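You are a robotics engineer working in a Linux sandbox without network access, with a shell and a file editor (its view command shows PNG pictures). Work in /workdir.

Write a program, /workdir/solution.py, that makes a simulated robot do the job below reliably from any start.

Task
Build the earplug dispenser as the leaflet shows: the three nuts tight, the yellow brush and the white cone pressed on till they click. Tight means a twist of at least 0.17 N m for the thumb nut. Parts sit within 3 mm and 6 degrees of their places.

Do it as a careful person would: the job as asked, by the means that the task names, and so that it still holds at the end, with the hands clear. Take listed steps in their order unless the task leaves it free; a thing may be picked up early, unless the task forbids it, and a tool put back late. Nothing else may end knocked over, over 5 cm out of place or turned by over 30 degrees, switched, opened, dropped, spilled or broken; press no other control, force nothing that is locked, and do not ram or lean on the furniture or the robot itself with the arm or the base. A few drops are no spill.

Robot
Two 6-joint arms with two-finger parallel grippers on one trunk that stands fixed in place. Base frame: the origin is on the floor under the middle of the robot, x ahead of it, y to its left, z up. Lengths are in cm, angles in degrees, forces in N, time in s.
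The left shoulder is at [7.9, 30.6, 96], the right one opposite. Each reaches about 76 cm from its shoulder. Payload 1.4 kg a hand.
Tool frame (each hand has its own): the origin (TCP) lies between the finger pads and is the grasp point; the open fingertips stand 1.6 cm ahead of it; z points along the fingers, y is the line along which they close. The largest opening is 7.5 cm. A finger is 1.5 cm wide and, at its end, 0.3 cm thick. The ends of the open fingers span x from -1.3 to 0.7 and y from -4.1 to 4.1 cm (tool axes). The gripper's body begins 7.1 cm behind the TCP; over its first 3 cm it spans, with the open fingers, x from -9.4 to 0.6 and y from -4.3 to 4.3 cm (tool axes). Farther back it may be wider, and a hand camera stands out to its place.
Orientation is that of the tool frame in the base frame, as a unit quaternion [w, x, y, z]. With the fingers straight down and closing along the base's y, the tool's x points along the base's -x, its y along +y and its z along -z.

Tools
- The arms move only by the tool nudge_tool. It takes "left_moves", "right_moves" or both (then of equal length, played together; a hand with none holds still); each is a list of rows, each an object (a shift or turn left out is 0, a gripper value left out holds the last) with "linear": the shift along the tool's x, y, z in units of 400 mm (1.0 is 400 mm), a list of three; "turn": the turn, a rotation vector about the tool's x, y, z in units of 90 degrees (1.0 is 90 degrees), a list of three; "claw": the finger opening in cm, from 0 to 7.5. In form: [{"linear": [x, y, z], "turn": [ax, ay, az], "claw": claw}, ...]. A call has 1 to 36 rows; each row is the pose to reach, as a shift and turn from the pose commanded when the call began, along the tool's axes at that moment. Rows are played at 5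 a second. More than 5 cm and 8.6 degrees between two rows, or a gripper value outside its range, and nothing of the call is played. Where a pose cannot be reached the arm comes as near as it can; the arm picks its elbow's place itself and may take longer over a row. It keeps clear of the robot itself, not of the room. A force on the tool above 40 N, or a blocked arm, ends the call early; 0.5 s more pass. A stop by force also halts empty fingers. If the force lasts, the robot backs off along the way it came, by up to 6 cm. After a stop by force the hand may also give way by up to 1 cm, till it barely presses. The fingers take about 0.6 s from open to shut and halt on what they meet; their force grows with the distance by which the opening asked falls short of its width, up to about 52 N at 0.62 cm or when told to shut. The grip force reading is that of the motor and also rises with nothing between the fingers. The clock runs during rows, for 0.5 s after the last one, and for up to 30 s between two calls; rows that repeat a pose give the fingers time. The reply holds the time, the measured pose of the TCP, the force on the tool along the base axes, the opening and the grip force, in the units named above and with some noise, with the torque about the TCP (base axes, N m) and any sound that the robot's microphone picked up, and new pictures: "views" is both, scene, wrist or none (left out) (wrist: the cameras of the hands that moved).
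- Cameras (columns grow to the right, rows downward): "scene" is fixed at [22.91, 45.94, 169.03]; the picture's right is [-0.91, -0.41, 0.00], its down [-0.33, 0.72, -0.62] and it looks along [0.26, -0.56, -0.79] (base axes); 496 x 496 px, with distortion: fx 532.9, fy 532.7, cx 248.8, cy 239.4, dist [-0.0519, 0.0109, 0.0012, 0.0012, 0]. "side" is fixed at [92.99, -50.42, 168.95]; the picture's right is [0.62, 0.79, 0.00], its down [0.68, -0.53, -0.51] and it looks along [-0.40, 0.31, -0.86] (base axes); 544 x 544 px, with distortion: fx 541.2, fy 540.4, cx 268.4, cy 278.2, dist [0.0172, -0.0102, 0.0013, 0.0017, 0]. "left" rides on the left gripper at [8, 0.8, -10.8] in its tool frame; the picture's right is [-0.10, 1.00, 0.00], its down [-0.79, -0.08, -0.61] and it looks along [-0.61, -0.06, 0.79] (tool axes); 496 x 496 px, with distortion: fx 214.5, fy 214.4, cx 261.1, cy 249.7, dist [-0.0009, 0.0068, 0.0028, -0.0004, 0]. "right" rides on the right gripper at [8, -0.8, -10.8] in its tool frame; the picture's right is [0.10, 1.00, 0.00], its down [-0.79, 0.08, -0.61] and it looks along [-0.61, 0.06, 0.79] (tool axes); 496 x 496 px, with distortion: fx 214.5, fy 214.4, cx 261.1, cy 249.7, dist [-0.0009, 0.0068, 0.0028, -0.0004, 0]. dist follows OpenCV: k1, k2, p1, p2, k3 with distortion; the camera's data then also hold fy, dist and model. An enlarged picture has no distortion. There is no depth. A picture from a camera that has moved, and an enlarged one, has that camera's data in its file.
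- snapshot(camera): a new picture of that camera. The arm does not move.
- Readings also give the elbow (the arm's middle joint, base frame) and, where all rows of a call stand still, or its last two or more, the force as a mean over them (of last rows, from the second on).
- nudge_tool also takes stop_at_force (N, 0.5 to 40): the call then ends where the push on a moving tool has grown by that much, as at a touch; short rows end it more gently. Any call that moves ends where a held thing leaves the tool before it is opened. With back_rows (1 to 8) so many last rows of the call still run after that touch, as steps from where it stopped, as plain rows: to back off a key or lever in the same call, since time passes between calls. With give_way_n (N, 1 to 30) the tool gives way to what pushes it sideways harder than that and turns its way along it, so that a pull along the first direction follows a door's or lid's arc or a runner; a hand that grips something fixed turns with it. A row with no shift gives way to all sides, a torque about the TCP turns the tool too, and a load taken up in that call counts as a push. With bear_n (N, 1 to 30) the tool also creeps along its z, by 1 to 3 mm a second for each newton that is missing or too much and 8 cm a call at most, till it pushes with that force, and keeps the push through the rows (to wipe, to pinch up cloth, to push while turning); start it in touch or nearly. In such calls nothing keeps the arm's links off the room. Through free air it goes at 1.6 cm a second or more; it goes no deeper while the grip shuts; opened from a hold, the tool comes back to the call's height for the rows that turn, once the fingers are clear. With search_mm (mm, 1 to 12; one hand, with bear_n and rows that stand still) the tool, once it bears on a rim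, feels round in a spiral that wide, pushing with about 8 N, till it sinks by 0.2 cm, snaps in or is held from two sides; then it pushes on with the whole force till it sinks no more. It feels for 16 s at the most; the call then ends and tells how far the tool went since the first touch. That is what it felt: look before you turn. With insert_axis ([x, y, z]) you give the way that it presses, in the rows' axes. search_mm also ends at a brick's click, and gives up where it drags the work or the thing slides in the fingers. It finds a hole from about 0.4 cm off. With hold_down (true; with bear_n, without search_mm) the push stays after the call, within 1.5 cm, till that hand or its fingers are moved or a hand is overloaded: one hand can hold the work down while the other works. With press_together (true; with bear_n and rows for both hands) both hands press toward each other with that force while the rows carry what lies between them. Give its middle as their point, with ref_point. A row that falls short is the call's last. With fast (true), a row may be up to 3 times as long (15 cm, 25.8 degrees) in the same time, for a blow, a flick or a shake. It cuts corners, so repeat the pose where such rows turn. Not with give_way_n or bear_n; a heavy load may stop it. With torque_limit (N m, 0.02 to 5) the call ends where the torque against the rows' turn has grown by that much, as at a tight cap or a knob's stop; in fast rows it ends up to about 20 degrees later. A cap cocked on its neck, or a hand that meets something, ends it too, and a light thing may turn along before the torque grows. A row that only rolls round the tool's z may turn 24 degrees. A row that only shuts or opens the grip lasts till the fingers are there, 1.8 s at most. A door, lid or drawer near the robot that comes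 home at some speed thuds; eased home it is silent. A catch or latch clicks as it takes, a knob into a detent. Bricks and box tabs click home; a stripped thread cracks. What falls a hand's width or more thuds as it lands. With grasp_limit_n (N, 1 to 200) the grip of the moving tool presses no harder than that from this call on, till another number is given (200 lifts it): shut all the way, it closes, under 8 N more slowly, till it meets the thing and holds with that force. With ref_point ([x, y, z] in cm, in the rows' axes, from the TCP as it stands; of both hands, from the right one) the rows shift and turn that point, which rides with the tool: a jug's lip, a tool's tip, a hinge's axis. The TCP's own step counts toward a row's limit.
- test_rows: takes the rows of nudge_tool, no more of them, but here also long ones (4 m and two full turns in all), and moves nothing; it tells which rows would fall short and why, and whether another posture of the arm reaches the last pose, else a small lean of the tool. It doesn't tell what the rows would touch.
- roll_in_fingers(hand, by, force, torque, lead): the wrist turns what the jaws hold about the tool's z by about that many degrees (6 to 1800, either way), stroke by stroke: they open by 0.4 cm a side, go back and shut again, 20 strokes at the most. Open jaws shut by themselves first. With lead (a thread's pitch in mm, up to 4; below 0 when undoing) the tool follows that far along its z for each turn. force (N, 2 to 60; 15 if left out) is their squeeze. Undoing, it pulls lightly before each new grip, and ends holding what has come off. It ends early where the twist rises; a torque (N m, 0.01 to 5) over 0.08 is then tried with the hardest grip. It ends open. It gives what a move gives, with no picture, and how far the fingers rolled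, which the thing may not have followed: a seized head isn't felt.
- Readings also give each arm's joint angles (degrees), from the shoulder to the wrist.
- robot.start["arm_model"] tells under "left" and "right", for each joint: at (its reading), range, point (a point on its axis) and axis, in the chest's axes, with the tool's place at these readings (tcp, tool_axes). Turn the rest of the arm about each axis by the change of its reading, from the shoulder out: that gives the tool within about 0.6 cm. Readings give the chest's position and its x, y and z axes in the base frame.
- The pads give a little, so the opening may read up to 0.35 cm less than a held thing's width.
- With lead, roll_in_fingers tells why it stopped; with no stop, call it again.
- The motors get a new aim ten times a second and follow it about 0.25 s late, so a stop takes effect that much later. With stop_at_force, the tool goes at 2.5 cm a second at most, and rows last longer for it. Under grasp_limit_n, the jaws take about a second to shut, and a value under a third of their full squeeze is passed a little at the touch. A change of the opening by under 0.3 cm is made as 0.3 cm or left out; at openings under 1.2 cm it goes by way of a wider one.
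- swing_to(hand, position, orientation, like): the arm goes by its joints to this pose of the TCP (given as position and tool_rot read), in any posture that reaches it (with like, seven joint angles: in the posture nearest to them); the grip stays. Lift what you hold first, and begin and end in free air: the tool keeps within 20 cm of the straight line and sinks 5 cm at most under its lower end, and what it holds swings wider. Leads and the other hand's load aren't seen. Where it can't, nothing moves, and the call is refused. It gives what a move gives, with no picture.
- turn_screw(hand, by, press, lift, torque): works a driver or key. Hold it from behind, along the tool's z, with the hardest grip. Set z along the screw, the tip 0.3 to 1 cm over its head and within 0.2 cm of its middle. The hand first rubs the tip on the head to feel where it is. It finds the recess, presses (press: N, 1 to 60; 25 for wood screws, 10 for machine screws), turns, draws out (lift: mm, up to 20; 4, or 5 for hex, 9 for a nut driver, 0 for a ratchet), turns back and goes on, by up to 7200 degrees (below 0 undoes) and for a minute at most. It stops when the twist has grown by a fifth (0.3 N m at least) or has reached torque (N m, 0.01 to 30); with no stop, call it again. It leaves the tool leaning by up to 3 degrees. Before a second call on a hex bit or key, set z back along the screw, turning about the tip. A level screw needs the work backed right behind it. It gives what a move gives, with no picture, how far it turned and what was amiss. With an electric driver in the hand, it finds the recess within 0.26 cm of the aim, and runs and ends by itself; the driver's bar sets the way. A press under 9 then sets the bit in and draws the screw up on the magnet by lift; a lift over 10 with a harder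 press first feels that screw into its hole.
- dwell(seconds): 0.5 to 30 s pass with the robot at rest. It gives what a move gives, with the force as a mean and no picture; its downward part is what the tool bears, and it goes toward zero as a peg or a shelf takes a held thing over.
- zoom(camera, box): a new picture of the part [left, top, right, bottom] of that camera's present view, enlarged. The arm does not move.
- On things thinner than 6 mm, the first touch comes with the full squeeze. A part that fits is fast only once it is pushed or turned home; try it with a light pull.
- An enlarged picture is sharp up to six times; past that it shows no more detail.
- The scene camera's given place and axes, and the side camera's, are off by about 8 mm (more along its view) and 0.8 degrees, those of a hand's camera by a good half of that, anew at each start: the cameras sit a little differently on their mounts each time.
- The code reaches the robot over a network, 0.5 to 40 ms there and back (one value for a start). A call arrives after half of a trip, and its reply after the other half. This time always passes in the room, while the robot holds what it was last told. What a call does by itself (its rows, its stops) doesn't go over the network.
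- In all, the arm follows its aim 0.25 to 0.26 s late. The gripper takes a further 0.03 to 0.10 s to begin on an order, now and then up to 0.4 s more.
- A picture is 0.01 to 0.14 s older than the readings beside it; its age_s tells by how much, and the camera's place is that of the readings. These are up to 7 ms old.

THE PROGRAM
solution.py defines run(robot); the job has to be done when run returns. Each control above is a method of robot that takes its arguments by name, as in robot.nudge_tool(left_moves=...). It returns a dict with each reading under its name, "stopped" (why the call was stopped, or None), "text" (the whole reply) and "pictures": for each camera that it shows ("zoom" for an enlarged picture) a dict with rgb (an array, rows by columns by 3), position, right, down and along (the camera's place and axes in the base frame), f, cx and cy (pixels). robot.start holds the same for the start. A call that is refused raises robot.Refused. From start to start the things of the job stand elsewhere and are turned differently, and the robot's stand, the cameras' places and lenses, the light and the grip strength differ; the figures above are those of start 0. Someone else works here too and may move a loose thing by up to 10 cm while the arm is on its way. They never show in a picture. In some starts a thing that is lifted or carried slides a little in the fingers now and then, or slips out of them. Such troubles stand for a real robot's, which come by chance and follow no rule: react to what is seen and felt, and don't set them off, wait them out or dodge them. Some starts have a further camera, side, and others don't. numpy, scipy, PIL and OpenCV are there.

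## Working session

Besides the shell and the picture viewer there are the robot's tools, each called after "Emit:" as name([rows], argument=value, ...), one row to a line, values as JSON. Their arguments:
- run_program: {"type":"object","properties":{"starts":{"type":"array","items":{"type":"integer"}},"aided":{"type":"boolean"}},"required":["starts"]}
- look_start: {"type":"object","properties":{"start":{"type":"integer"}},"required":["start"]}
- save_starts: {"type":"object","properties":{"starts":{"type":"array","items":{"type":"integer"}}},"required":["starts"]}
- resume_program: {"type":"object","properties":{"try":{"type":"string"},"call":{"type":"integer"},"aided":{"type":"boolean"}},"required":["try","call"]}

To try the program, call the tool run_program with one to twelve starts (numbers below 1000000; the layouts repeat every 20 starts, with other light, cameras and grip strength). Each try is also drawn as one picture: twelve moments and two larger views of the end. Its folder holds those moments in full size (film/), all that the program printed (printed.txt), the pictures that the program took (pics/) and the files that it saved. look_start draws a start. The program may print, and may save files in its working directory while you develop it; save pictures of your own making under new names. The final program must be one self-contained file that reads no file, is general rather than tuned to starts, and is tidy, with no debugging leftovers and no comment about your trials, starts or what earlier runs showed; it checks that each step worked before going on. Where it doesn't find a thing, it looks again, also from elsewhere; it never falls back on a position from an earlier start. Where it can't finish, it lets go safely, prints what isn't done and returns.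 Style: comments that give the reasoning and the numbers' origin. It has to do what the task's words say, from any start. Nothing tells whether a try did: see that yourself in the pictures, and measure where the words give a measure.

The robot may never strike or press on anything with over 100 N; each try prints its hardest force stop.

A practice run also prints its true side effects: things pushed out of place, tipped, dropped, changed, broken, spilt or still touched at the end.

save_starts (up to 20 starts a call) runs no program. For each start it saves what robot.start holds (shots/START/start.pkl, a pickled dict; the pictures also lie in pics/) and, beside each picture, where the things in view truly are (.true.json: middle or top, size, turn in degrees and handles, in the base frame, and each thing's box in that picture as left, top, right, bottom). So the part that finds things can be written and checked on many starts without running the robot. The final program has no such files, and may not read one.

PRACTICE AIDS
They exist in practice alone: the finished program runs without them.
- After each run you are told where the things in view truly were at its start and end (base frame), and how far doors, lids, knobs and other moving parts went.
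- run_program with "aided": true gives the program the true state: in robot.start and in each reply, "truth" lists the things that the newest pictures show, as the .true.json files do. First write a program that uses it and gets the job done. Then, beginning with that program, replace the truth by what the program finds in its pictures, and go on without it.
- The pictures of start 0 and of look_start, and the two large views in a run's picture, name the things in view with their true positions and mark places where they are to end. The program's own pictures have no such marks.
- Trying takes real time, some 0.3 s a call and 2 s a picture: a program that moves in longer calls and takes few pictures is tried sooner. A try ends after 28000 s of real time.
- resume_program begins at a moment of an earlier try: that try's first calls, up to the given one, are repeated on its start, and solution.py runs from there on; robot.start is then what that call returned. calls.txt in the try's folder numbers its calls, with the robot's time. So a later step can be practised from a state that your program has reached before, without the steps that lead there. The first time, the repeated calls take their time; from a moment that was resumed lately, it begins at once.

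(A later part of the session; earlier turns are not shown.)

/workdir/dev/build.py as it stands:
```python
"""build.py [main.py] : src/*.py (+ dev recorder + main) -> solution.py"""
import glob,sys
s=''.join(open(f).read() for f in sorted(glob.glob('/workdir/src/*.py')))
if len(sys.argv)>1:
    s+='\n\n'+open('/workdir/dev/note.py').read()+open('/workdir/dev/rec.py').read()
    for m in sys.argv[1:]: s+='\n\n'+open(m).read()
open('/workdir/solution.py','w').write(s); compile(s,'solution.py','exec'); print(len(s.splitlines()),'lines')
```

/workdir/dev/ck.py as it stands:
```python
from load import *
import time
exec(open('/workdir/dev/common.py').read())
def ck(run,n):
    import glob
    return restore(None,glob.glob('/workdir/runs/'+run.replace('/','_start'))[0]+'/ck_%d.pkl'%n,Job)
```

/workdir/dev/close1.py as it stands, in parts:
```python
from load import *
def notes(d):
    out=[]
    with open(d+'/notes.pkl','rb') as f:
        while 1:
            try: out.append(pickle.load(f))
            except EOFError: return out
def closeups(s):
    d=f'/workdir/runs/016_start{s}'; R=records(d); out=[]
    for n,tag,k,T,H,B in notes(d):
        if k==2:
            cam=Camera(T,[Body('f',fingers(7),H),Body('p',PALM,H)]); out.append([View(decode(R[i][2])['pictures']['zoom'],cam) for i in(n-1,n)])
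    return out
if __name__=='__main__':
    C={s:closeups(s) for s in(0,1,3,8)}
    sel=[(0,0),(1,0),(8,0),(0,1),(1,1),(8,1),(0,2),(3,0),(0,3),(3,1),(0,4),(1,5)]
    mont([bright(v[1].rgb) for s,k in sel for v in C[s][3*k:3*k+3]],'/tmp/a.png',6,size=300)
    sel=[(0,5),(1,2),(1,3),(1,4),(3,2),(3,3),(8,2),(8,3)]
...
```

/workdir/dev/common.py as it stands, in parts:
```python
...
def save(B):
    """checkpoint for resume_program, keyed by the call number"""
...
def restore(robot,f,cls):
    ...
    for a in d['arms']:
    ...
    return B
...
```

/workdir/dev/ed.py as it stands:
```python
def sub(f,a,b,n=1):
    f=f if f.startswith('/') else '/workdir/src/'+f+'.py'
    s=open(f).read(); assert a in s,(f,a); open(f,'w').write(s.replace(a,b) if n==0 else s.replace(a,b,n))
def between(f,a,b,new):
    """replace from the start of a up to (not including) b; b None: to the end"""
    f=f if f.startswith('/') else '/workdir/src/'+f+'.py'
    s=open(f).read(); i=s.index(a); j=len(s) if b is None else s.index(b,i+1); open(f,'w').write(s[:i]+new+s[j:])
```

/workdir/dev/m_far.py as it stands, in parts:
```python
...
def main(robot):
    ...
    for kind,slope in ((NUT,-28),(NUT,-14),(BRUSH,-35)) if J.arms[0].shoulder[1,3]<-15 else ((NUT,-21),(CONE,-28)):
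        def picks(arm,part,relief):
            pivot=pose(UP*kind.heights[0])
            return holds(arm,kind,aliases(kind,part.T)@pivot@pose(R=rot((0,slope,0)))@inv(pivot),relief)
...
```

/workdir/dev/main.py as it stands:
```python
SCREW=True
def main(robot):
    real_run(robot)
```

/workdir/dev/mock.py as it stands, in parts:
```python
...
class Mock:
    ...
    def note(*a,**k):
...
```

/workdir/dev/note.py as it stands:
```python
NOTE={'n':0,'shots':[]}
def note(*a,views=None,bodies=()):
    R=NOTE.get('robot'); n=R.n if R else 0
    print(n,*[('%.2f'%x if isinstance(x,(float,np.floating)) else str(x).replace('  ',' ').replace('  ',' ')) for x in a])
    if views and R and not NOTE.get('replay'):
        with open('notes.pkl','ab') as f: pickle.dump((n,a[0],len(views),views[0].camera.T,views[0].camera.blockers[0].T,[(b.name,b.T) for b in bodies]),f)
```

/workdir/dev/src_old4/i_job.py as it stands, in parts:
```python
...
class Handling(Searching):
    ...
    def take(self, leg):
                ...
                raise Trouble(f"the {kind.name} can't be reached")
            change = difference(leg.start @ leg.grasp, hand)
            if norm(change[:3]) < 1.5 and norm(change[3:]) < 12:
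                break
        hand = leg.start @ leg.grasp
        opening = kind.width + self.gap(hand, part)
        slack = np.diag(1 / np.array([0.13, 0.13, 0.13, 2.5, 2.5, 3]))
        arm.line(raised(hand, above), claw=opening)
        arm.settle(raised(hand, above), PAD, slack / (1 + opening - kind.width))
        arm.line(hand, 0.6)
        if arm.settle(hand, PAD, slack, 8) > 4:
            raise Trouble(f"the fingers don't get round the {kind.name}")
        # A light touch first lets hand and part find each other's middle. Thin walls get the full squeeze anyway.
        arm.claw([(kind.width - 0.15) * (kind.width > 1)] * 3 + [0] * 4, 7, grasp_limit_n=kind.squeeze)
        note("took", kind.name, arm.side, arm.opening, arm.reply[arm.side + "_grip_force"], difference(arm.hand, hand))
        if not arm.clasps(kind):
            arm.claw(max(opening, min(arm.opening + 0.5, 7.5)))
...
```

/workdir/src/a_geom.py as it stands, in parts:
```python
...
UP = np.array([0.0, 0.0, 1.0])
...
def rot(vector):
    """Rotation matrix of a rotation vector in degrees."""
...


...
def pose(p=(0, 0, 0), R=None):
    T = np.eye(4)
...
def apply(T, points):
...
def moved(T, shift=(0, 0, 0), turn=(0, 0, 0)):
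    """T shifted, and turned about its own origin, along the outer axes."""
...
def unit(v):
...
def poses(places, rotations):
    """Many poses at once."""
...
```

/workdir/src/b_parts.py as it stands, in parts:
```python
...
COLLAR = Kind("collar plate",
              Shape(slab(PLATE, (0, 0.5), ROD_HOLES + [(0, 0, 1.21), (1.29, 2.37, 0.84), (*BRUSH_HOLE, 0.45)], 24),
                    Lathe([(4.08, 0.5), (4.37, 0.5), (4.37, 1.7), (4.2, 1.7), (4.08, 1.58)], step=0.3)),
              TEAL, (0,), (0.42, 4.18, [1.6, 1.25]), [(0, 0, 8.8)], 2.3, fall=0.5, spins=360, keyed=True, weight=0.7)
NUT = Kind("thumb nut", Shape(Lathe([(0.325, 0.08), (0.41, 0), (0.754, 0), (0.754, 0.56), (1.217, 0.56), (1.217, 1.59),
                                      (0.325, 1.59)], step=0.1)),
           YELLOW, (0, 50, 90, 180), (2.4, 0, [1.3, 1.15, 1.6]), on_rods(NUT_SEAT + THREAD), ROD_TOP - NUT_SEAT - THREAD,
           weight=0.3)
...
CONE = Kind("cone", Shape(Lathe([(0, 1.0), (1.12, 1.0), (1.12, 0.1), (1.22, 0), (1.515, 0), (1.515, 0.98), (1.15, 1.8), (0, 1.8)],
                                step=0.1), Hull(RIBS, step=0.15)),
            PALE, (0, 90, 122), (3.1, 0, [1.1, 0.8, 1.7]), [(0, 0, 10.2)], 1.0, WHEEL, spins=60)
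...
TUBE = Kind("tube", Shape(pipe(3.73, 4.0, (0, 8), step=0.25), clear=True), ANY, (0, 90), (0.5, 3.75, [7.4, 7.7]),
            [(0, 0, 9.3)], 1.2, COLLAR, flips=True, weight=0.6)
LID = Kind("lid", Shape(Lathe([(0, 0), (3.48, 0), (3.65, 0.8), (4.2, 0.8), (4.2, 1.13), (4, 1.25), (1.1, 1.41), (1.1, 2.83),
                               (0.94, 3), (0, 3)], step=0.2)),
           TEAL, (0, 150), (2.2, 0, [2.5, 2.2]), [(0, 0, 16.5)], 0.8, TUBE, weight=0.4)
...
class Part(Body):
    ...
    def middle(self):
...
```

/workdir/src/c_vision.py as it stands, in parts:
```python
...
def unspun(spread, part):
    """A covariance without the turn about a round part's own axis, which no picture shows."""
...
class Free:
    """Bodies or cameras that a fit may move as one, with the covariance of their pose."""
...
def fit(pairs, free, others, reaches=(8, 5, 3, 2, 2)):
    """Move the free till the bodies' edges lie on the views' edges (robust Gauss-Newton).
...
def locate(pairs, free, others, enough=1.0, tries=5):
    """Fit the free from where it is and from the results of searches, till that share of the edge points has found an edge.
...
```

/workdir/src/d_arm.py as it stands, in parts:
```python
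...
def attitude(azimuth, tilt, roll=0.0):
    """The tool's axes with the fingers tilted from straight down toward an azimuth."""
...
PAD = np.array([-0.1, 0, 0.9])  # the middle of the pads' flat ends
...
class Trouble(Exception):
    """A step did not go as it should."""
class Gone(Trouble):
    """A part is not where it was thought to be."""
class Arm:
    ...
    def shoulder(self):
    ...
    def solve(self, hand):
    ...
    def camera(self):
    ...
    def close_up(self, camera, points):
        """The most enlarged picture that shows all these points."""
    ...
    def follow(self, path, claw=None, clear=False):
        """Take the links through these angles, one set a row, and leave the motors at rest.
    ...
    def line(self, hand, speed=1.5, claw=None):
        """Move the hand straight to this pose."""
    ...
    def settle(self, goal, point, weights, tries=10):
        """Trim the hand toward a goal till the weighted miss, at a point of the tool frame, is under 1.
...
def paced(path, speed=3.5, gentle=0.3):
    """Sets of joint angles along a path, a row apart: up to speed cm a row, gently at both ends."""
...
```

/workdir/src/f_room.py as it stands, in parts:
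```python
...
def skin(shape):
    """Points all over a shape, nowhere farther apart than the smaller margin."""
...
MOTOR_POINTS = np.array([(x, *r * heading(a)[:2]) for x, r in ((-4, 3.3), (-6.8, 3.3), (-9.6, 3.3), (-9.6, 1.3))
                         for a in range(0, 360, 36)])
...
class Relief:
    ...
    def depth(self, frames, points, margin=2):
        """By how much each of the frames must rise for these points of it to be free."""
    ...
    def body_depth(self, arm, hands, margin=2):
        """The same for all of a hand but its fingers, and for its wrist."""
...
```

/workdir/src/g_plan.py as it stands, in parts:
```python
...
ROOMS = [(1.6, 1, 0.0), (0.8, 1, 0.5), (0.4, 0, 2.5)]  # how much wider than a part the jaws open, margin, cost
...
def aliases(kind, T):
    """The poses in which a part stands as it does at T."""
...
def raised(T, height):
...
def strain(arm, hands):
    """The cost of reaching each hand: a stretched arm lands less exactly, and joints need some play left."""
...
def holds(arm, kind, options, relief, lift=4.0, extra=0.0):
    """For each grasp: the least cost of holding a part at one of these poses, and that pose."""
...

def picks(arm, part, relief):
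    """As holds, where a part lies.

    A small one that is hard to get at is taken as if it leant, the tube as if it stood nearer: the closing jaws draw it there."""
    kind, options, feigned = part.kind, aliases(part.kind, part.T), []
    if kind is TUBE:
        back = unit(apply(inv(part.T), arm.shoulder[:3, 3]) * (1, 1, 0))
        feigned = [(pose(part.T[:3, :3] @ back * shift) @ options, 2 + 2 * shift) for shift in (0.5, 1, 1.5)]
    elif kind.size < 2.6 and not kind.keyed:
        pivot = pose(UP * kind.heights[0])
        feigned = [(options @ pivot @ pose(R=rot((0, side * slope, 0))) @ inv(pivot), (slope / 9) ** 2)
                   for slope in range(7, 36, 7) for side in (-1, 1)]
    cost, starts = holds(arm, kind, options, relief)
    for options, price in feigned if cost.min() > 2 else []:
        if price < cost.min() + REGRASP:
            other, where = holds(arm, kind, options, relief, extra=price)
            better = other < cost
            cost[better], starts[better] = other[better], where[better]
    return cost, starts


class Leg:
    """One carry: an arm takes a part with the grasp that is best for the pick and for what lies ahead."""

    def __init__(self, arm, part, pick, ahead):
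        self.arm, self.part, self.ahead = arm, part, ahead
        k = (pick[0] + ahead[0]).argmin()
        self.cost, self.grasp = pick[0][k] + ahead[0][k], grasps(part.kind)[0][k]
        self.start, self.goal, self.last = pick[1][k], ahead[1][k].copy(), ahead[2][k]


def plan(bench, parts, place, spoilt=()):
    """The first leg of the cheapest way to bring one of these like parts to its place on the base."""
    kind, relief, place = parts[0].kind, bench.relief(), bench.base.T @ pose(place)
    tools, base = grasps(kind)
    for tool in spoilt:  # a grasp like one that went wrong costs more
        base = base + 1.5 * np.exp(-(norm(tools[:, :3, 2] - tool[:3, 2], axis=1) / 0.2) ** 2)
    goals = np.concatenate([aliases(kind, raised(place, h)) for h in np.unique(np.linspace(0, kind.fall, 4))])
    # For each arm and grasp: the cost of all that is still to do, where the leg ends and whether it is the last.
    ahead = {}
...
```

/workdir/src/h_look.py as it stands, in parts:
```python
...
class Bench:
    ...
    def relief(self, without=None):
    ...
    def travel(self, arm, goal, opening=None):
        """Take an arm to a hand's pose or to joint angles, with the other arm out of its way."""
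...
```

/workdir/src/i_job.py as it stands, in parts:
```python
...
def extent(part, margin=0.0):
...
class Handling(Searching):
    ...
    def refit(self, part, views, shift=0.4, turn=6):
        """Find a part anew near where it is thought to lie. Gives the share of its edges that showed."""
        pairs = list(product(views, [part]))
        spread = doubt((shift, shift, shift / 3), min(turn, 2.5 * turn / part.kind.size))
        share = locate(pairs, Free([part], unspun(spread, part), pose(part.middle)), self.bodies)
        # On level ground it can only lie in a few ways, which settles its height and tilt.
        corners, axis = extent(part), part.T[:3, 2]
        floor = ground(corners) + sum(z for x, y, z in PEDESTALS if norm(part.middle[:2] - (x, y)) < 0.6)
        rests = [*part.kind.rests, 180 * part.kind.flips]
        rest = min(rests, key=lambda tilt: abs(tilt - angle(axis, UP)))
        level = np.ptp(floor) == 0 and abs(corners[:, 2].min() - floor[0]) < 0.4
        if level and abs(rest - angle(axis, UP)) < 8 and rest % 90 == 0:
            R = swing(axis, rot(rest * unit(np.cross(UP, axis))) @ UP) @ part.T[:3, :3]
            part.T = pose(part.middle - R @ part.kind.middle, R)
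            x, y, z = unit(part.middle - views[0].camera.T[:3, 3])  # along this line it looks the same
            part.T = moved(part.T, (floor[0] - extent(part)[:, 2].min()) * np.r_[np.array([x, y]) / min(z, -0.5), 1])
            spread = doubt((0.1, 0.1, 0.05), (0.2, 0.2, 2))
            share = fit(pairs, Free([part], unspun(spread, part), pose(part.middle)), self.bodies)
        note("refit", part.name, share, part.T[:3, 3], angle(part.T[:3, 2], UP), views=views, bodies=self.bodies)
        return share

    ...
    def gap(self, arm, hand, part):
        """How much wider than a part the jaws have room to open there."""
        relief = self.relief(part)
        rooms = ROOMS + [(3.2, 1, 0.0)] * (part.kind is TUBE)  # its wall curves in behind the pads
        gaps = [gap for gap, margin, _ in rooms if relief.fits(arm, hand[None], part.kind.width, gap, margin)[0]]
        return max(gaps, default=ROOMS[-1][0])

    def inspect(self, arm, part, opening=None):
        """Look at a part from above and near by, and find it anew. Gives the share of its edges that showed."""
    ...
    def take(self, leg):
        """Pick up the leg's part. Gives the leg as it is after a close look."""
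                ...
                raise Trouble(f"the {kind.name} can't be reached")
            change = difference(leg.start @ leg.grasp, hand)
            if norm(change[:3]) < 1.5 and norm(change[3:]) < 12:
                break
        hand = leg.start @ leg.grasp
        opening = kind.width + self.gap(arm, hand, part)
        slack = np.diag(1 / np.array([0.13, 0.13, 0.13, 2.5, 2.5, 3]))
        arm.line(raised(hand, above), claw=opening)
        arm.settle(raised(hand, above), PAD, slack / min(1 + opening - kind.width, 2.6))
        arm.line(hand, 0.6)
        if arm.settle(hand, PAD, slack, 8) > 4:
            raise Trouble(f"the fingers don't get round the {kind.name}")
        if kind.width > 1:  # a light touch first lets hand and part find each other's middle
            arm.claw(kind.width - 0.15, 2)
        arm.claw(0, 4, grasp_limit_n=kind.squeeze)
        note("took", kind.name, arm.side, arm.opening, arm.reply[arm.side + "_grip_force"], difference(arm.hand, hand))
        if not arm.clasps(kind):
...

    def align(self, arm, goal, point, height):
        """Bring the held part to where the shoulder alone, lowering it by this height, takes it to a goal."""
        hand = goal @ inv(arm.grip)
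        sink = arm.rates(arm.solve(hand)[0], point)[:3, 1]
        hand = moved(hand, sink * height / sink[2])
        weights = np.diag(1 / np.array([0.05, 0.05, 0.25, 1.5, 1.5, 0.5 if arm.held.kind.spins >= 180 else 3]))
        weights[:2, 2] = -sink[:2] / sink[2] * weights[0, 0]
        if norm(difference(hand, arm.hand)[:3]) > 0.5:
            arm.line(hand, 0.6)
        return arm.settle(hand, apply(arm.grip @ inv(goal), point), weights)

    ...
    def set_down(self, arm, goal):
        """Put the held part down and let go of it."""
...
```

View /tmp/a.png

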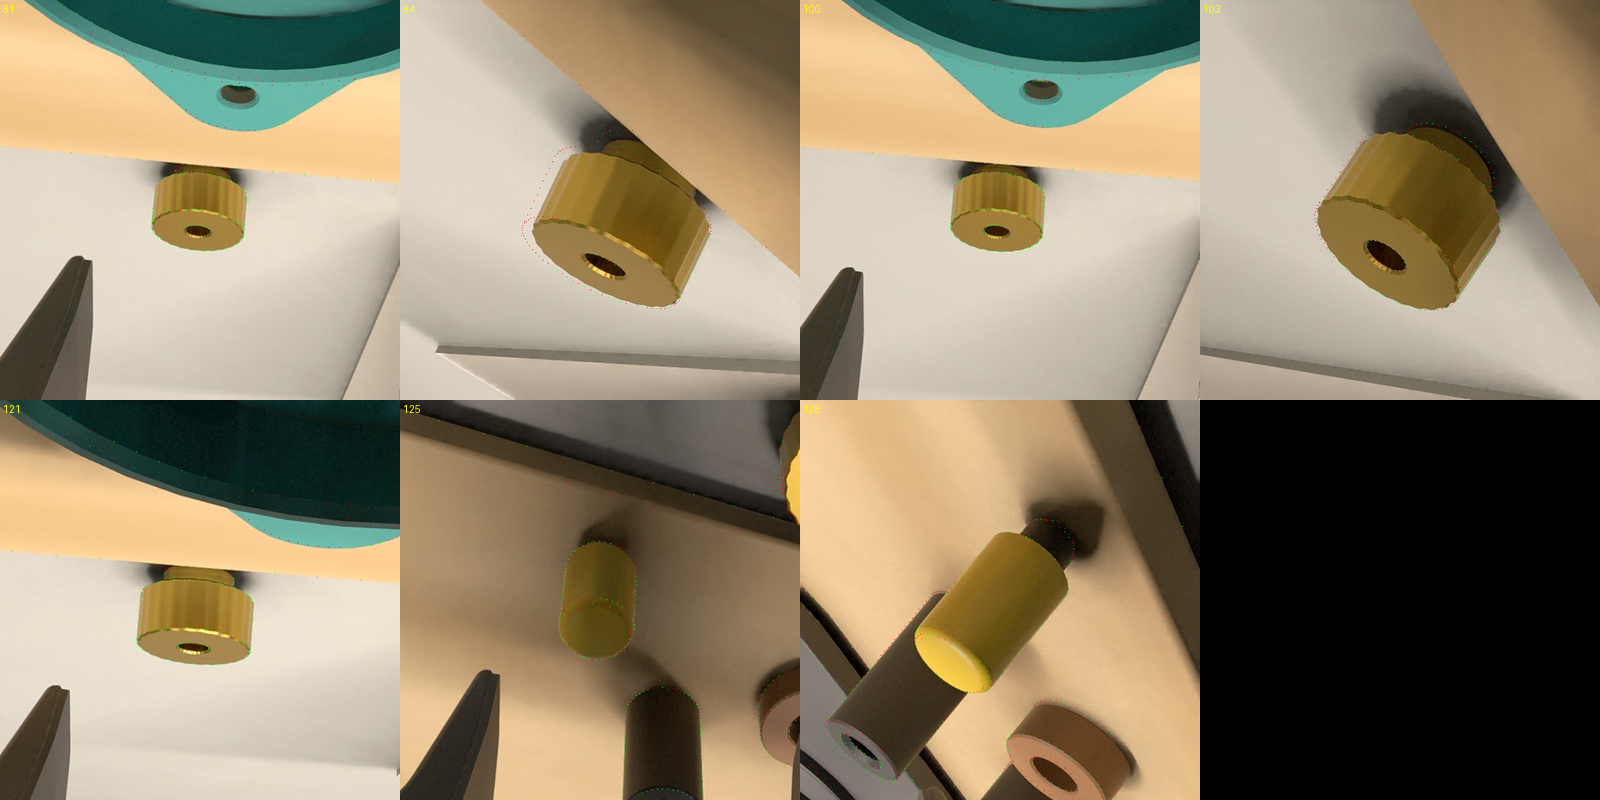

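```bash
cd /workdir/dev
cat > s_.py <<'E'
from ed import *
between('g_plan',"def picks(","class Leg",'''def picks(arm, part, relief):
    """As holds, where a part lies. A small one may be taken with sloping jaws, which right it as they close."""
    kind, options = part.kind, aliases(part.kind, part.T)
    cost, starts = holds(arm, kind, options, relief)
    if cost.min() > 2 and kind.size < 2.6 and not kind.keyed:
        for slope in (-7, 7, -14, 14, -21, 21):
            lean = pose(UP * kind.heights[0], rot((0, slope, 0))) @ pose(-UP * kind.heights[0])
            other, leaning = holds(arm, kind, options @ lean, relief, extra=(slope / 9) ** 2)
            better = other < cost
            cost[better], starts[better] = other[better], leaning[better]
    return cost, starts


def rakes(arm, part, relief):
    """The cost of raking a part toward the shoulder, the hand's pose with the shut fingers laid over it, and the pull.

    Rolled on its side, the hand has its camera out of the way and reaches some cm farther than for a grasp."""
    forth = unit((part.middle - arm.shoulder[:3, 3]) * (1, 1, 0))
    points, pulls = apply(part.T, skin(part.shape)), -np.outer(np.arange(0.8, 5, 0.2), forth)
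    pulls = pulls[np.logical_and.accumulate(relief.depth(poses(pulls, np.eye(3)), points, 0) < 0.25)]
    if not len(pulls):
        return np.inf, None, None
    azimuth, ahead = np.degrees(np.arctan2(forth[1], forth[0])), (points - part.middle) @ forth
    ridge, hands, prices = np.abs((points - part.middle) @ np.cross(UP, forth)) < 0.4, [], []
    for short, tilt, roll in product(np.arange(0, ahead.max() + 1.1, 0.5), range(40, 70, 2), range(-90, 91, 15)):
        # The fingers' underside rests on the part, and their tip goes down behind it if the arm is long enough.
        beyond = ahead[ridge].max() + 0.7 - short
        height = (points[:, 2] - (beyond - ahead).clip(0) / np.tan(np.radians(tilt)))[ridge].max()
        R = attitude(azimuth, tilt, roll)
        corner = min((R @ (0.5, side * 0.3, 1.6) for side in (-1, 1)), key=lambda point: point[2])
        hands.append(pose(np.r_[part.middle[:2], height] + beyond * forth - corner, R))
        prices.append(2 * short + abs(roll) / 60)
    hands = np.array(hands)
    free = np.max([relief.body_depth(arm, pose(pull) @ hands, 1) for pull in (0 * UP, *pulls[::-4])], 0) < -0.7
    cost = np.where(free, strain(arm, hands) + prices, np.inf)
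    return cost.min(), hands[cost.argmin()], pulls[-1]


''')
sub('i_job',"""        rooms = ROOMS + [(3.2, 1, 0.0)] * (part.kind is TUBE)  # its wall curves in behind the pads
        gaps = [gap for gap, margin, _ in rooms if""","""        gaps = [gap for gap, margin, _ in ROOMS if""")
sub('i_job',"slack / min(1 + opening - kind.width, 2.6))","slack / (1 + opening - kind.width))")
sub('i_job',"            share = fit(pairs, Free([part], unspun(spread, part), pose(part.middle)), self.bodies)\n",
"            share = max(share, locate(pairs, Free([part], unspun(spread, part), pose(part.middle)), self.bodies, tries=2))\n")
sub('i_job',"    def align(self",'''    def rake(self, arm, part):
        """Pull a part that lies too far out nearer."""
        if self.inspect(arm, part, 5) < 0.35:
            raise Gone(f"the {part.name} is not where it was seen")
        cost, hand, pull = rakes(arm, part, self.relief(part))
        note("rake", part.name, cost, pull, arm.solve(hand), part.middle, apply(hand, (0, 0, 1.6)))
        if np.isinf(cost):
            raise Trouble(f"the {part.name} can't be reached")
        self.travel(arm, raised(hand, 1.5), 0.3)
        arm.settle(raised(hand, 0.5), PAD, np.diag(1 / np.array([0.2, 0.12, 0.3, 3, 3, 3])), 5)
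        # Bent down by 2 degrees, the soft wrist bears on the part with about 1.5 N.
        way = arm.solve(np.array([moved(hand, share * pull) for share in np.linspace(0, 1, 6)]))[0] + 2 * np.eye(6)[3]
        arm.follow(paced([arm.angles, way[0]], 0.4))
        arm.follow(paced(way, 0.4))
        arm.line(raised(arm.hand, 3), 0.8)

    def align(self''')
E
python s_.py; cat > m_rake.py <<'E'
SCREW=False
def main(robot):
    J=restore(robot,'/workdir/runs/031_start179/ck_78.pkl',Job); A=J.arms[0]
    part=max((p for p in J.loose if p.kind is NUT),key=lambda p:p.middle[0])
    for part in [part]+[p for p in J.loose if p.kind in (LID,CONE)]:
        try:
            J.rake(A,part); J.inspect(A,part,5)
        except Trouble as t: note('TROUBLE',t)
E
cat > s_.py <<'E'
from ck import *
for r,n in (('031/179',78),('030/179',800)):
    B=ck(r,n); A=B.arms[0]; part=max((p for p in B.loose if p.kind is NUT),key=lambda p:p.middle[0])
    for dx in (0,1,1,1,1,1):
        part.T=moved(part.T,(dx,0,0)); t=time.time(); c,h,pull=rakes(A,part,B.relief(part))
        print(part.middle,c,pull,A.solve(h),apply(h,(0,0,1.6)),time.time()-t)
B=ck('031/179',78)
for p in B.loose:
    if p.kind in (LID,CONE): print(p.name,p.middle,rakes(B.arms[0],p,B.relief(p))[::2])
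E
timeout 200 python s_.py
```

```text
[ 13.04 -19.32  -0.34] 4.495582182198573 [-1.2   0.02  0.  ] (array([ -5.45,  83.55, -49.58,  -4.2 ,   3.54,  58.12]), np.float64(-1.0658559943818346)) [ 14.73 -19.63   0.75] 0.37122344970703125
[ 14.04 -19.32  -0.34] 7.628031213555952 [-2.2   0.04  0.  ] (array([ -6.01,  82.57, -49.01,   0.23,   3.88,  72.56]), np.float64(-1.1262710945255137)) [ 14.2  -19.73   0.81] 0.09502100944519043
[ 15.04 -19.32  -0.34] inf [-3.2   0.06  0.  ] (array([  3.01,  85.47, -63.39,  27.7 ,  -2.76, -86.55]), np.float64(5.757622756192127)) [ 17.22 -18.86  -0.22] 0.10140109062194824
[ 16.04 -19.32  -0.34] inf [-4.2   0.07  0.  ] (array([  2.95,  85.44, -63.39,  27.73,  -2.72, -86.6 ]), np.float64(6.753661766396959)) [ 18.22 -18.86  -0.22] 0.09768438339233398
[ 17.04 -19.32  -0.34] inf [-4.8   0.08  0.  ] (array([  2.9 ,  85.4 , -63.39,  27.76,  -2.67, -86.65]), np.float64(7.749825801462762)) [ 19.22 -18.86  -0.22] 0.10109496116638184
[ 18.04 -19.32  -0.34] inf [-4.8   0.08  0.  ] (array([  2.85,  85.37, -63.39,  27.79,  -2.63, -86.7 ]), np.float64(8.746109044053362)) [ 20.22 -18.86  -0.22] 0.09851551055908203
[ 13.04 -19.31  -0.34] 2.556023190597768 [-1.2   0.02  0.  ] (array([  2.73,  83.88, -45.96, -12.01,  -3.63, -58.16]), np.float64(-1.467062634392434)) [ 15.21 -19.07   0.54] 0.08787369728088379
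[ 14.04 -19.31  -0.34] 4.337945116729436 [-2.2   0.04  0.  ] (array([  2.77,  82.9 , -42.79, -16.2 ,  -3.71, -58.28]), np.float64(-1.8581207036566738)) [ 15.19 -19.05   0.9 ] 0.09392142295837402
[ 15.04 -19.31  -0.34] 5.699406908127749 [-3.2   0.06  0.  ] (array([  2.75,  84.74, -46.8 , -14.03,  -3.68, -58.29]), np.float64(-1.3689907718300134)) [ 15.69 -19.04   0.92] 0.09745192527770996
[ 16.04 -19.31  -0.34] 8.256692261283014 [-4.2   0.08  0.  ] (array([  2.73,  86.9 , -51.45, -11.55,  -3.65, -58.3 ]), np.float64(-0.8789212696514141)) [ 16.19 -19.03   0.93] 0.09856915473937988
[ 17.04 -19.31  -0.34] inf [-4.8   0.09  0.  ] (array([  3.01,  85.5 , -63.39,  27.83,  -2.71, -86.67]), np.float64(7.623058468198074)) [ 19.22 -18.85  -0.21] 0.09829401969909668
[ 18.04 -19.31  -0.34] inf [-4.8   0.08  0.  ] (array([  2.96,  85.46, -63.39,  27.86,  -2.67, -86.72]), np.float64(8.619382215148356)) [ 20.22 -18.85  -0.21] 0.1017463207244873
lid [ -5.96 -32.53   1.51] (np.float64(8.559039223044297e-06), array([-4.62,  1.29,  0.  ]))
cone [-11.07 -40.54   0.61] (np.float64(1.0007063799249257e-05), array([-1.98,  0.95,  0.  ]))
```

```bash
cd /workdir; python dev/build.py dev/common.py dev/m_rake.py
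```

```text
2355 lines
```

Emit:
resume_program(try="031_start179", call=78, aided=true)

```text
start 179: the program ran to its end; ended at 174 s after 35 calls; force stops 0; side effects: none; picture: runs/032_start179/film.png
truly, at the start (base frame, cm): catch cup middle [46.5, 3.0, 76.4], turned -90.0 degrees; long sleeve middle [40.0, 11.4, 76.2], turned -80.0 degrees; long sleeve middle [59.5, 30.7, 76.2], turned -52.0 degrees; long sleeve middle [67.8, 29.1, 76.2], turned 72.0 degrees; axle plate middle [62.6, 7.0, 77.1], turned -90.0 degrees; glide ring middle [54.0, 20.5, 76.2], turned -90.0 degrees; dosing wheel middle [65.0, 20.0, 77.5], turned -90.0 degrees; short sleeve middle [47.3, -14.8, 76.6], turned 116.0 degrees; short sleeve middle [46.2, -19.9, 76.6], turned 8.0 degrees; short sleeve middle [53.6, -35.7, 76.6], turned -113.0 degrees; collar plate middle [62.6, -30.5, 76.0], turned -90.0 degrees; hopper tube middle [66.4, -51.3, 78.9], turned -49.0 degrees; hopper lid middle [55.0, -44.5, 76.6], turned -90.0 degrees; sign card middle [45.0, -6.5, 77.2], turned -90.0 degrees; thumb nut middle [39.8, -18.5, 74.8], turned 165.0 degrees; thumb nut middle [74.0, -31.3, 74.8], turned 6.0 degrees
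truly, at the end (base frame, cm): catch cup middle [46.5, 3.0, 76.4], turned -90.0 degrees; long sleeve middle [40.0, 11.4, 76.2], turned -80.0 degrees; long sleeve middle [59.5, 30.7, 76.2], turned -52.0 degrees; long sleeve middle [67.8, 29.1, 76.2], turned 72.0 degrees; axle plate middle [62.6, 7.0, 77.1], turned -90.0 degrees; glide ring middle [54.0, 20.5, 76.2], turned -90.0 degrees; dosing wheel middle [65.0, 20.0, 77.5], turned -90.0 degrees; short sleeve middle [47.3, -14.8, 76.6], turned 115.0 degrees; short sleeve middle [46.2, -19.9, 76.6], turned 8.0 degrees; short sleeve middle [53.6, -35.7, 76.6], turned -114.0 degrees; collar plate middle [62.6, -30.5, 76.0], turned -90.0 degrees; hopper tube middle [66.4, -51.3, 78.9], turned -49.0 degrees; hopper lid middle [50.7, -43.1, 76.6], turned -90.0 degrees; sign card middle [45.0, -6.5, 77.2], turned -90.0 degrees; thumb nut middle [39.8, -18.5, 74.8], turned 165.0 degrees; thumb nut middle [74.0, -31.3, 74.8], turned 6.0 degrees
 real 94 {'nudge_tool': (23, 78), 'zoom': (12, 12)}
```

```bash
cd /workdir; rm -rf runs/*/pics; d=$(ls -d runs/032*); echo $d; cut -c1-230 $d/log.txt; cd dev; python show.py 032/179 right 1 60
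```

```text
runs/032_start179
3 look right 0.75 0.77 3.47 [-0.15 0.19 0. 0.03 -0.15 0.36]
3 refit thumb nut 0.81 [ 13.07 -19.32 -1.14] 0.05
3 rake thumb nut 4.13 [-1.2 0.02 0. ] (array([ 1.75, 83.76, -49.45, -6.68, -2.79, -43.4 ]), np.float64(-1.0797325676881968)) [ 13.07 -19.32 -0.35] [ 14.76 -19.21 0.84]
5 settle 1 0.89
11 look right 0.75 0.76 1.10 [-0. -0.07 -0.02 0.01 -0.05 -0.11]
11 refit thumb nut 0.83 [ 13.07 -19.31 -1.15] 0.03
14 look right 0.65 0.68 4.05 [ 0.17 0.08 -0.14 0.14 -0.16 0.02]
14 refit lid 0.74 [ -6.01 -32.55 -0.04] 0.29
14 rake lid 0.00 [-4.62 1.29 0. ] (array([-15.51, 56.91, -11.5 , 2.18, -0.13, 0.36]), np.float64(-7.692379289661503)) [ -6.02 -32.55 1.46] [ -0.85 -33.68 0.66]
17 settle 2 0.48
23 look right 0.64 0.67 2.16 [ 0.05 0.06 -0.09 0. -0.04 0.04]
23 refit lid 0.06 [ -5.9 -32.8 0.05] 0.03
26 look right 0.72 0.73 4.40 [ 0.09 0.22 0.01 0.34 -0.1 0.27]
26 refit cone 0.55 [-11.07 -40.54 -1.13] 0.04
26 rake cone 0.00 [-1.8 0.86 0. ] (array([-25.44, 49.45, 3.05, -2.85, -0.15, 0.38]), np.float64(-11.540508214689247)) [-11.08 -40.54 0.56] [ -8.59 -41.39 0.43]
29 settle 2 0.67
35 look right 0.67 0.68 2.92 [ 0.09 0.17 -0.02 0.18 -0.09 0.14]
35 refit cone 0.61 [-12.52 -39.92 -1.14] 0.08
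1 nudge 17 [  0.    55.56 -28.39  32.8    0.7    0.6 ] [62.52, -29.75, 82.07] [-1.7, -0.1, -1.9] 4.97 
4 nudge 19 [  1.7   25.75 -21.97 -31.28  -2.59 -43.79] [76.72, -31.45, 76.98] [0.8, 0.2, 0.5] 0.23 
5 nudge 4 [ 0.01  2.26 -0.43 -0.12  0.31 -0.5 ] [76.17, -31.39, 74.65] [3.0, -0.4, -0.1] 0.23 
6 nudge 7 [ 0.06  0.55 -0.8   0.6  -0.33  0.09] [76.12, -31.42, 74.4] [0.3, -0.5, -0.3] 0.23 
7 nudge 7 [ 0.1  -5.5  11.61 -5.7  -0.08  0.  ] [74.63, -31.36, 74.28] [-5.3, -0.2, -0.3] 0.23 
8 nudge 9 [-0.04 -4.23  1.59  2.89 -0.   -0.  ] [74.57, -31.41, 77.16] [1.6, 0.3, -0.5] 0.23 
9 nudge 22 [ -2.43 -18.48   9.1   34.81   2.79  44.1 ] [62.41, -30.31, 82.08] [0.0, 0.6, -0.1] 5.04 
12 nudge 18 [-14.44 -12.38  26.05  -6.87   0.19   0.7 ] [52.37, -42.06, 79.99] [-0.9, 1.1, -1.2] 5.04 
15 nudge 16 [ -0.43  11.66  -9.1  -15.7   -0.07  -1.19] [60.21, -44.7, 76.72] [-0.8, 0.1, 0.3] 0.35 
16 nudge 4 [-0.04  1.17 -0.15 -1.41 -0.32 -0.01] [60.39, -44.9, 75.97] [-1.3, 0.7, -1.5] 0.35 
17 nudge 4 [-0.06 -0.06  0.07  0.57  0.1  -0.4 ] [60.15, -44.9, 75.88] [-0.5, -0.4, -0.2] 0.35 
18 nudge 7 [-0.24  0.41 -0.07  0.2   0.41  0.5 ] [59.96, -44.92, 75.49] [-1.6, 0.1, 0.9] 0.35 
19 nudge 17 [ 0.18 -8.88 17.67 -8.92 -0.32  0.19] [55.5, -43.58, 75.57] [1.2, 0.6, -0.1] 0.35 
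20 nudge 9 [ 0.01 -4.19 -0.54  4.53 -0.11 -0.  ] [55.46, -43.6, 78.65] [-0.5, -0.2, 0.0] 0.35 
21 nudge 11 [ 0.59 -0.55 -7.67 20.37 -0.09  0.5 ] [52.47, -42.23, 80.28] [-0.1, -0.4, 0.1] 4.99 
24 nudge 16 [-10.04   6.65 -13.06  17.2    0.52   0.61] [48.5, -49.39, 80.06] [-0.2, -0.3, 0.4] 4.99 
27 nudge 18 [ -0.75  -1.96  18.04 -37.01  -0.41  -1.3 ] [52.43, -52.22, 76.43] [-1.5, 0.0, -0.1] 0.23 
28 nudge 4 [-0.03  1.32  0.02 -1.1   0.89 -0.  ] [52.49, -51.99, 75.45] [0.2, -0.2, -0.8] 0.23 
29 nudge 4 [ 0.07 -0.02  0.03 -0.28 -0.1  -0.  ] [52.58, -52.0, 75.5] [0.8, -0.3, -1.1] 0.23 
30 nudge 7 [ 0.14  0.03  0.2   0.19 -0.5   0.1 ] [52.39, -51.92, 75.33] [-2.2, 0.6, -0.2] 0.23 
31 nudge 9 [ 0.   -3.17  6.31 -3.6  -0.09  0.1 ] [50.87, -51.21, 75.41] [1.8, -0.1, 0.3] 0.23 
32 nudge 9 [-0.01 -4.04 -0.95  4.98 -0.01 -0.  ] [50.89, -51.24, 78.44] [0.3, -0.5, 0.5] 0.23 
33 nudge 16 [  0.56   7.85 -23.73  36.45   0.02   0.31] [48.61, -49.6, 80.1] [1.7, -1.1, -0.6] 4.99 
```

```bash
cd /workdir/dev; cat > s_.py <<'E'
from ed import *
sub('g_plan',"prices.append(2 * short +","prices.append(20 * short +")
sub('g_plan',"< -0.7\n","< -0.5\n")
E
python s_.py; cat > m_rake.py <<'E'
SCREW=False
def main(robot):
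    J=restore(robot,'/workdir/runs/031_start179/ck_78.pkl',Job); A=J.arms[0]
    col=[p for p in J.loose if p.kind is COLLAR][0]
    J.leg=plan(J,[col],np.array(COLLAR.places[0])); J.take(J.leg); J.set_down(A,pose((-1,-6,0))@pose((0,0,0))if 0 else pose((2,-29.5,0),rot((0,0,-15))))
    save(J)
    part=max((p for p in J.loose if p.kind is NUT),key=lambda p:p.middle[0])
    f=A.follow
    def follow(*a,**k):
        r=f(*a,**k)
        if A.opening<1: note('mid',apply(A.hand,(0,0,1.6)),views=[A.close_up(A.camera(),extent(part,1.5))],bodies=J.bodies)
        return r
    A.follow=follow
    J.rake(A,part); A.follow=f; J.inspect(A,part,5)
E
cat > s_.py <<'E'
from ck import *
B=ck('031/179',78); A=B.arms[0]; part=max((p for p in B.loose if p.kind is NUT),key=lambda p:p.middle[0])
c,h,pull=rakes(A,part,B.relief(part)); print(part.middle,c,pull,A.solve(h),apply(h,(0,0,1.6)))
print([(p.name,p.middle) for p in B.loose])
E
timeout 200 python s_.py
```

```text
[ 13.04 -19.32  -0.34] 6.184719308965609 [-1.2   0.02  0.  ] (array([ -5.41,  86.59, -55.29,  -1.54,   3.51,  58.14]), np.float64(-0.5357239653608588)) [ 15.23 -19.64   0.46]
[('axle plate', array([ 0.  , 19.  ,  1.95])), ('collar plate', array([  0.  , -18.5 ,   0.85])), ('wheel', array([ 4. , 32. ,  2.4])), ('cup', array([-14.5 ,  15.  ,   1.29])), ('card', array([-16. ,   5.5,   2.1])), ('glide ring', array([-7. , 32.5,  1.1])), ('short sleeve', array([-14.8 ,  -7.9 ,   1.55])), ('short sleeve', array([-13.7 ,  -2.81,   1.54])), ('brush', array([-18.2 , -10.21,   1.23])), ('thumb nut', array([-21.22,  -6.47,  -0.29])), ('long sleeve', array([-21.  ,  23.39,   1.16])), ('short sleeve', array([ -7.38, -23.71,   1.56])), ('long sleeve', array([-1.49, 42.71,  1.13])), ('thumb nut', array([-16.19, -23.5 ,   0.79])), ('thumb nut',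 array([ 13.04, -19.32,  -0.34])), ('lid', array([ -5.96, -32.53,   1.51])), ('cone', array([-11.07, -40.54,   0.61])), ('long sleeve', array([ 6.81, 41.11,  1.13])), ('tube', array([  5.49, -39.36,   3.76]))]
```

```bash
cd /workdir; sed -i '/col=/d;/J.leg=plan/d;/save(J)/d' dev/m_rake.py; python dev/build.py dev/common.py dev/m_rake.py
```

```text
2358 lines
```

Emit:
resume_program(try="031_start179", call=78, aided=true)

```text
start 179: the program ran to its end; ended at 129 s after 16 calls; force stops 0; side effects: none; picture: runs/033_start179/film.png
truly, at the start (base frame, cm): catch cup middle [46.5, 3.0, 76.4], turned -90.0 degrees; long sleeve middle [40.0, 11.4, 76.2], turned -80.0 degrees; long sleeve middle [59.5, 30.7, 76.2], turned -52.0 degrees; long sleeve middle [67.8, 29.1, 76.2], turned 72.0 degrees; axle plate middle [62.6, 7.0, 77.1], turned -90.0 degrees; glide ring middle [54.0, 20.5, 76.2], turned -90.0 degrees; dosing wheel middle [65.0, 20.0, 77.5], turned -90.0 degrees; short sleeve middle [47.3, -14.8, 76.6], turned 116.0 degrees; short sleeve middle [46.2, -19.9, 76.6], turned 8.0 degrees; short sleeve middle [53.6, -35.7, 76.6], turned -113.0 degrees; collar plate middle [62.6, -30.5, 76.0], turned -90.0 degrees; hopper tube middle [66.4, -51.3, 78.9], turned -49.0 degrees; hopper lid middle [55.0, -44.5, 76.6], turned -90.0 degrees; sign card middle [45.0, -6.5, 77.2], turned -90.0 degrees; thumb nut middle [39.8, -18.5, 74.8], turned 165.0 degrees; thumb nut middle [74.0, -31.3, 74.8], turned 6.0 degrees
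truly, at the end (base frame, cm): catch cup middle [46.5, 3.0, 76.4], turned -90.0 degrees; long sleeve middle [40.0, 11.4, 76.2], turned -80.0 degrees; long sleeve middle [59.5, 30.7, 76.2], turned -52.0 degrees; long sleeve middle [67.8, 29.1, 76.2], turned 72.0 degrees; axle plate middle [62.6, 7.0, 77.1], turned -90.0 degrees; glide ring middle [54.0, 20.5, 76.2], turned -90.0 degrees; dosing wheel middle [65.0, 20.0, 77.5], turned -90.0 degrees; short sleeve middle [47.3, -14.8, 76.6], turned 116.0 degrees; short sleeve middle [46.2, -19.9, 76.6], turned 8.0 degrees; short sleeve middle [53.6, -35.7, 76.6], turned -113.0 degrees; collar plate middle [62.6, -30.5, 76.0], turned -90.0 degrees; hopper tube middle [66.4, -51.3, 78.9], turned -49.0 degrees; hopper lid middle [55.0, -44.5, 76.6], turned -90.0 degrees; sign card middle [45.0, -6.5, 77.2], turned -90.0 degrees; thumb nut middle [39.8, -18.5, 74.8], turned 165.0 degrees; thumb nut middle [74.0, -31.3, 74.8], turned 7.0 degrees
 real 39 {'nudge_tool': (7, 27), 'zoom': (9, 11)}
```

```bash
cd /workdir; rm -rf runs/*/pics; d=$(ls -d runs/033*); echo $d; cut -c1-230 $d/log.txt; cd dev; python show.py 033/179 right 1 60; python show.py 033/179 mid 1 60
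```

```text
runs/033_start179
3 look right 0.75 0.76 3.29 [-0.09 0.2 -0.02 -0.02 -0.11 0.37]
3 refit thumb nut 0.81 [ 13.07 -19.31 -1.14] 0.03
3 rake thumb nut 5.50 [-1.2 0.02 0. ] (array([ 1.71, 86.31, -54.6 , -4.07, -2.77, -43.43]), np.float64(-0.5932154893445443)) [ 13.07 -19.31 -0.34] [ 15.25 -19.21 0.58]
5 mid [ 16.29 -19.34 4.53]
7 mid [ 15.34 -19.2 0.88]
7 settle 1 0.81
9 mid [ 15.21 -19.26 0.85]
11 mid [ 13.74 -19.28 1.2 ]
13 mid [ 13.64 -19.27 3.89]
16 look right 0.75 0.76 1.07 [ 0. -0.03 0. 0.01 -0.1 -0.09]
16 refit thumb nut 0.83 [ 13.05 -19.32 -1.14] 0.04
1 nudge 17 [  0.04  55.4  -28.39  32.99   0.59   0.7 ] [62.49, -29.74, 82.19] [1.8, -0.3, -0.2] 4.97 
4 nudge 19 [  1.5   27.83 -26.83 -30.31  -2.2  -43.9 ] [77.69, -31.56, 77.92] [2.2, 0.2, -0.1] 0.23 
6 nudge 5 [ 0.04  3.35 -1.48  1.82  0.59 -0.3 ] [76.63, -31.39, 74.4] [4.7, -0.3, -0.5] 0.23 
8 nudge 8 [ 0.19 -0.34  0.7  -0.29 -0.91 -0.  ] [76.52, -31.43, 74.42] [1.6, -0.3, 1.1] 0.23 
10 nudge 7 [ 0.03 -6.9  13.94 -7.19  0.02  0.  ] [75.12, -31.42, 74.7] [-8.2, 0.6, 1.8] 0.23 
12 nudge 9 [ 0.01 -4.08  1.46  3.29 -0.01 -0.  ] [74.94, -31.42, 77.41] [1.1, 0.1, -0.6] 0.23 
14 nudge 21 [ -2.4  -19.49  11.57  33.69   2.61  44.  ] [62.31, -30.35, 82.08] [1.2, 0.1, -0.9] 5.04 
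```

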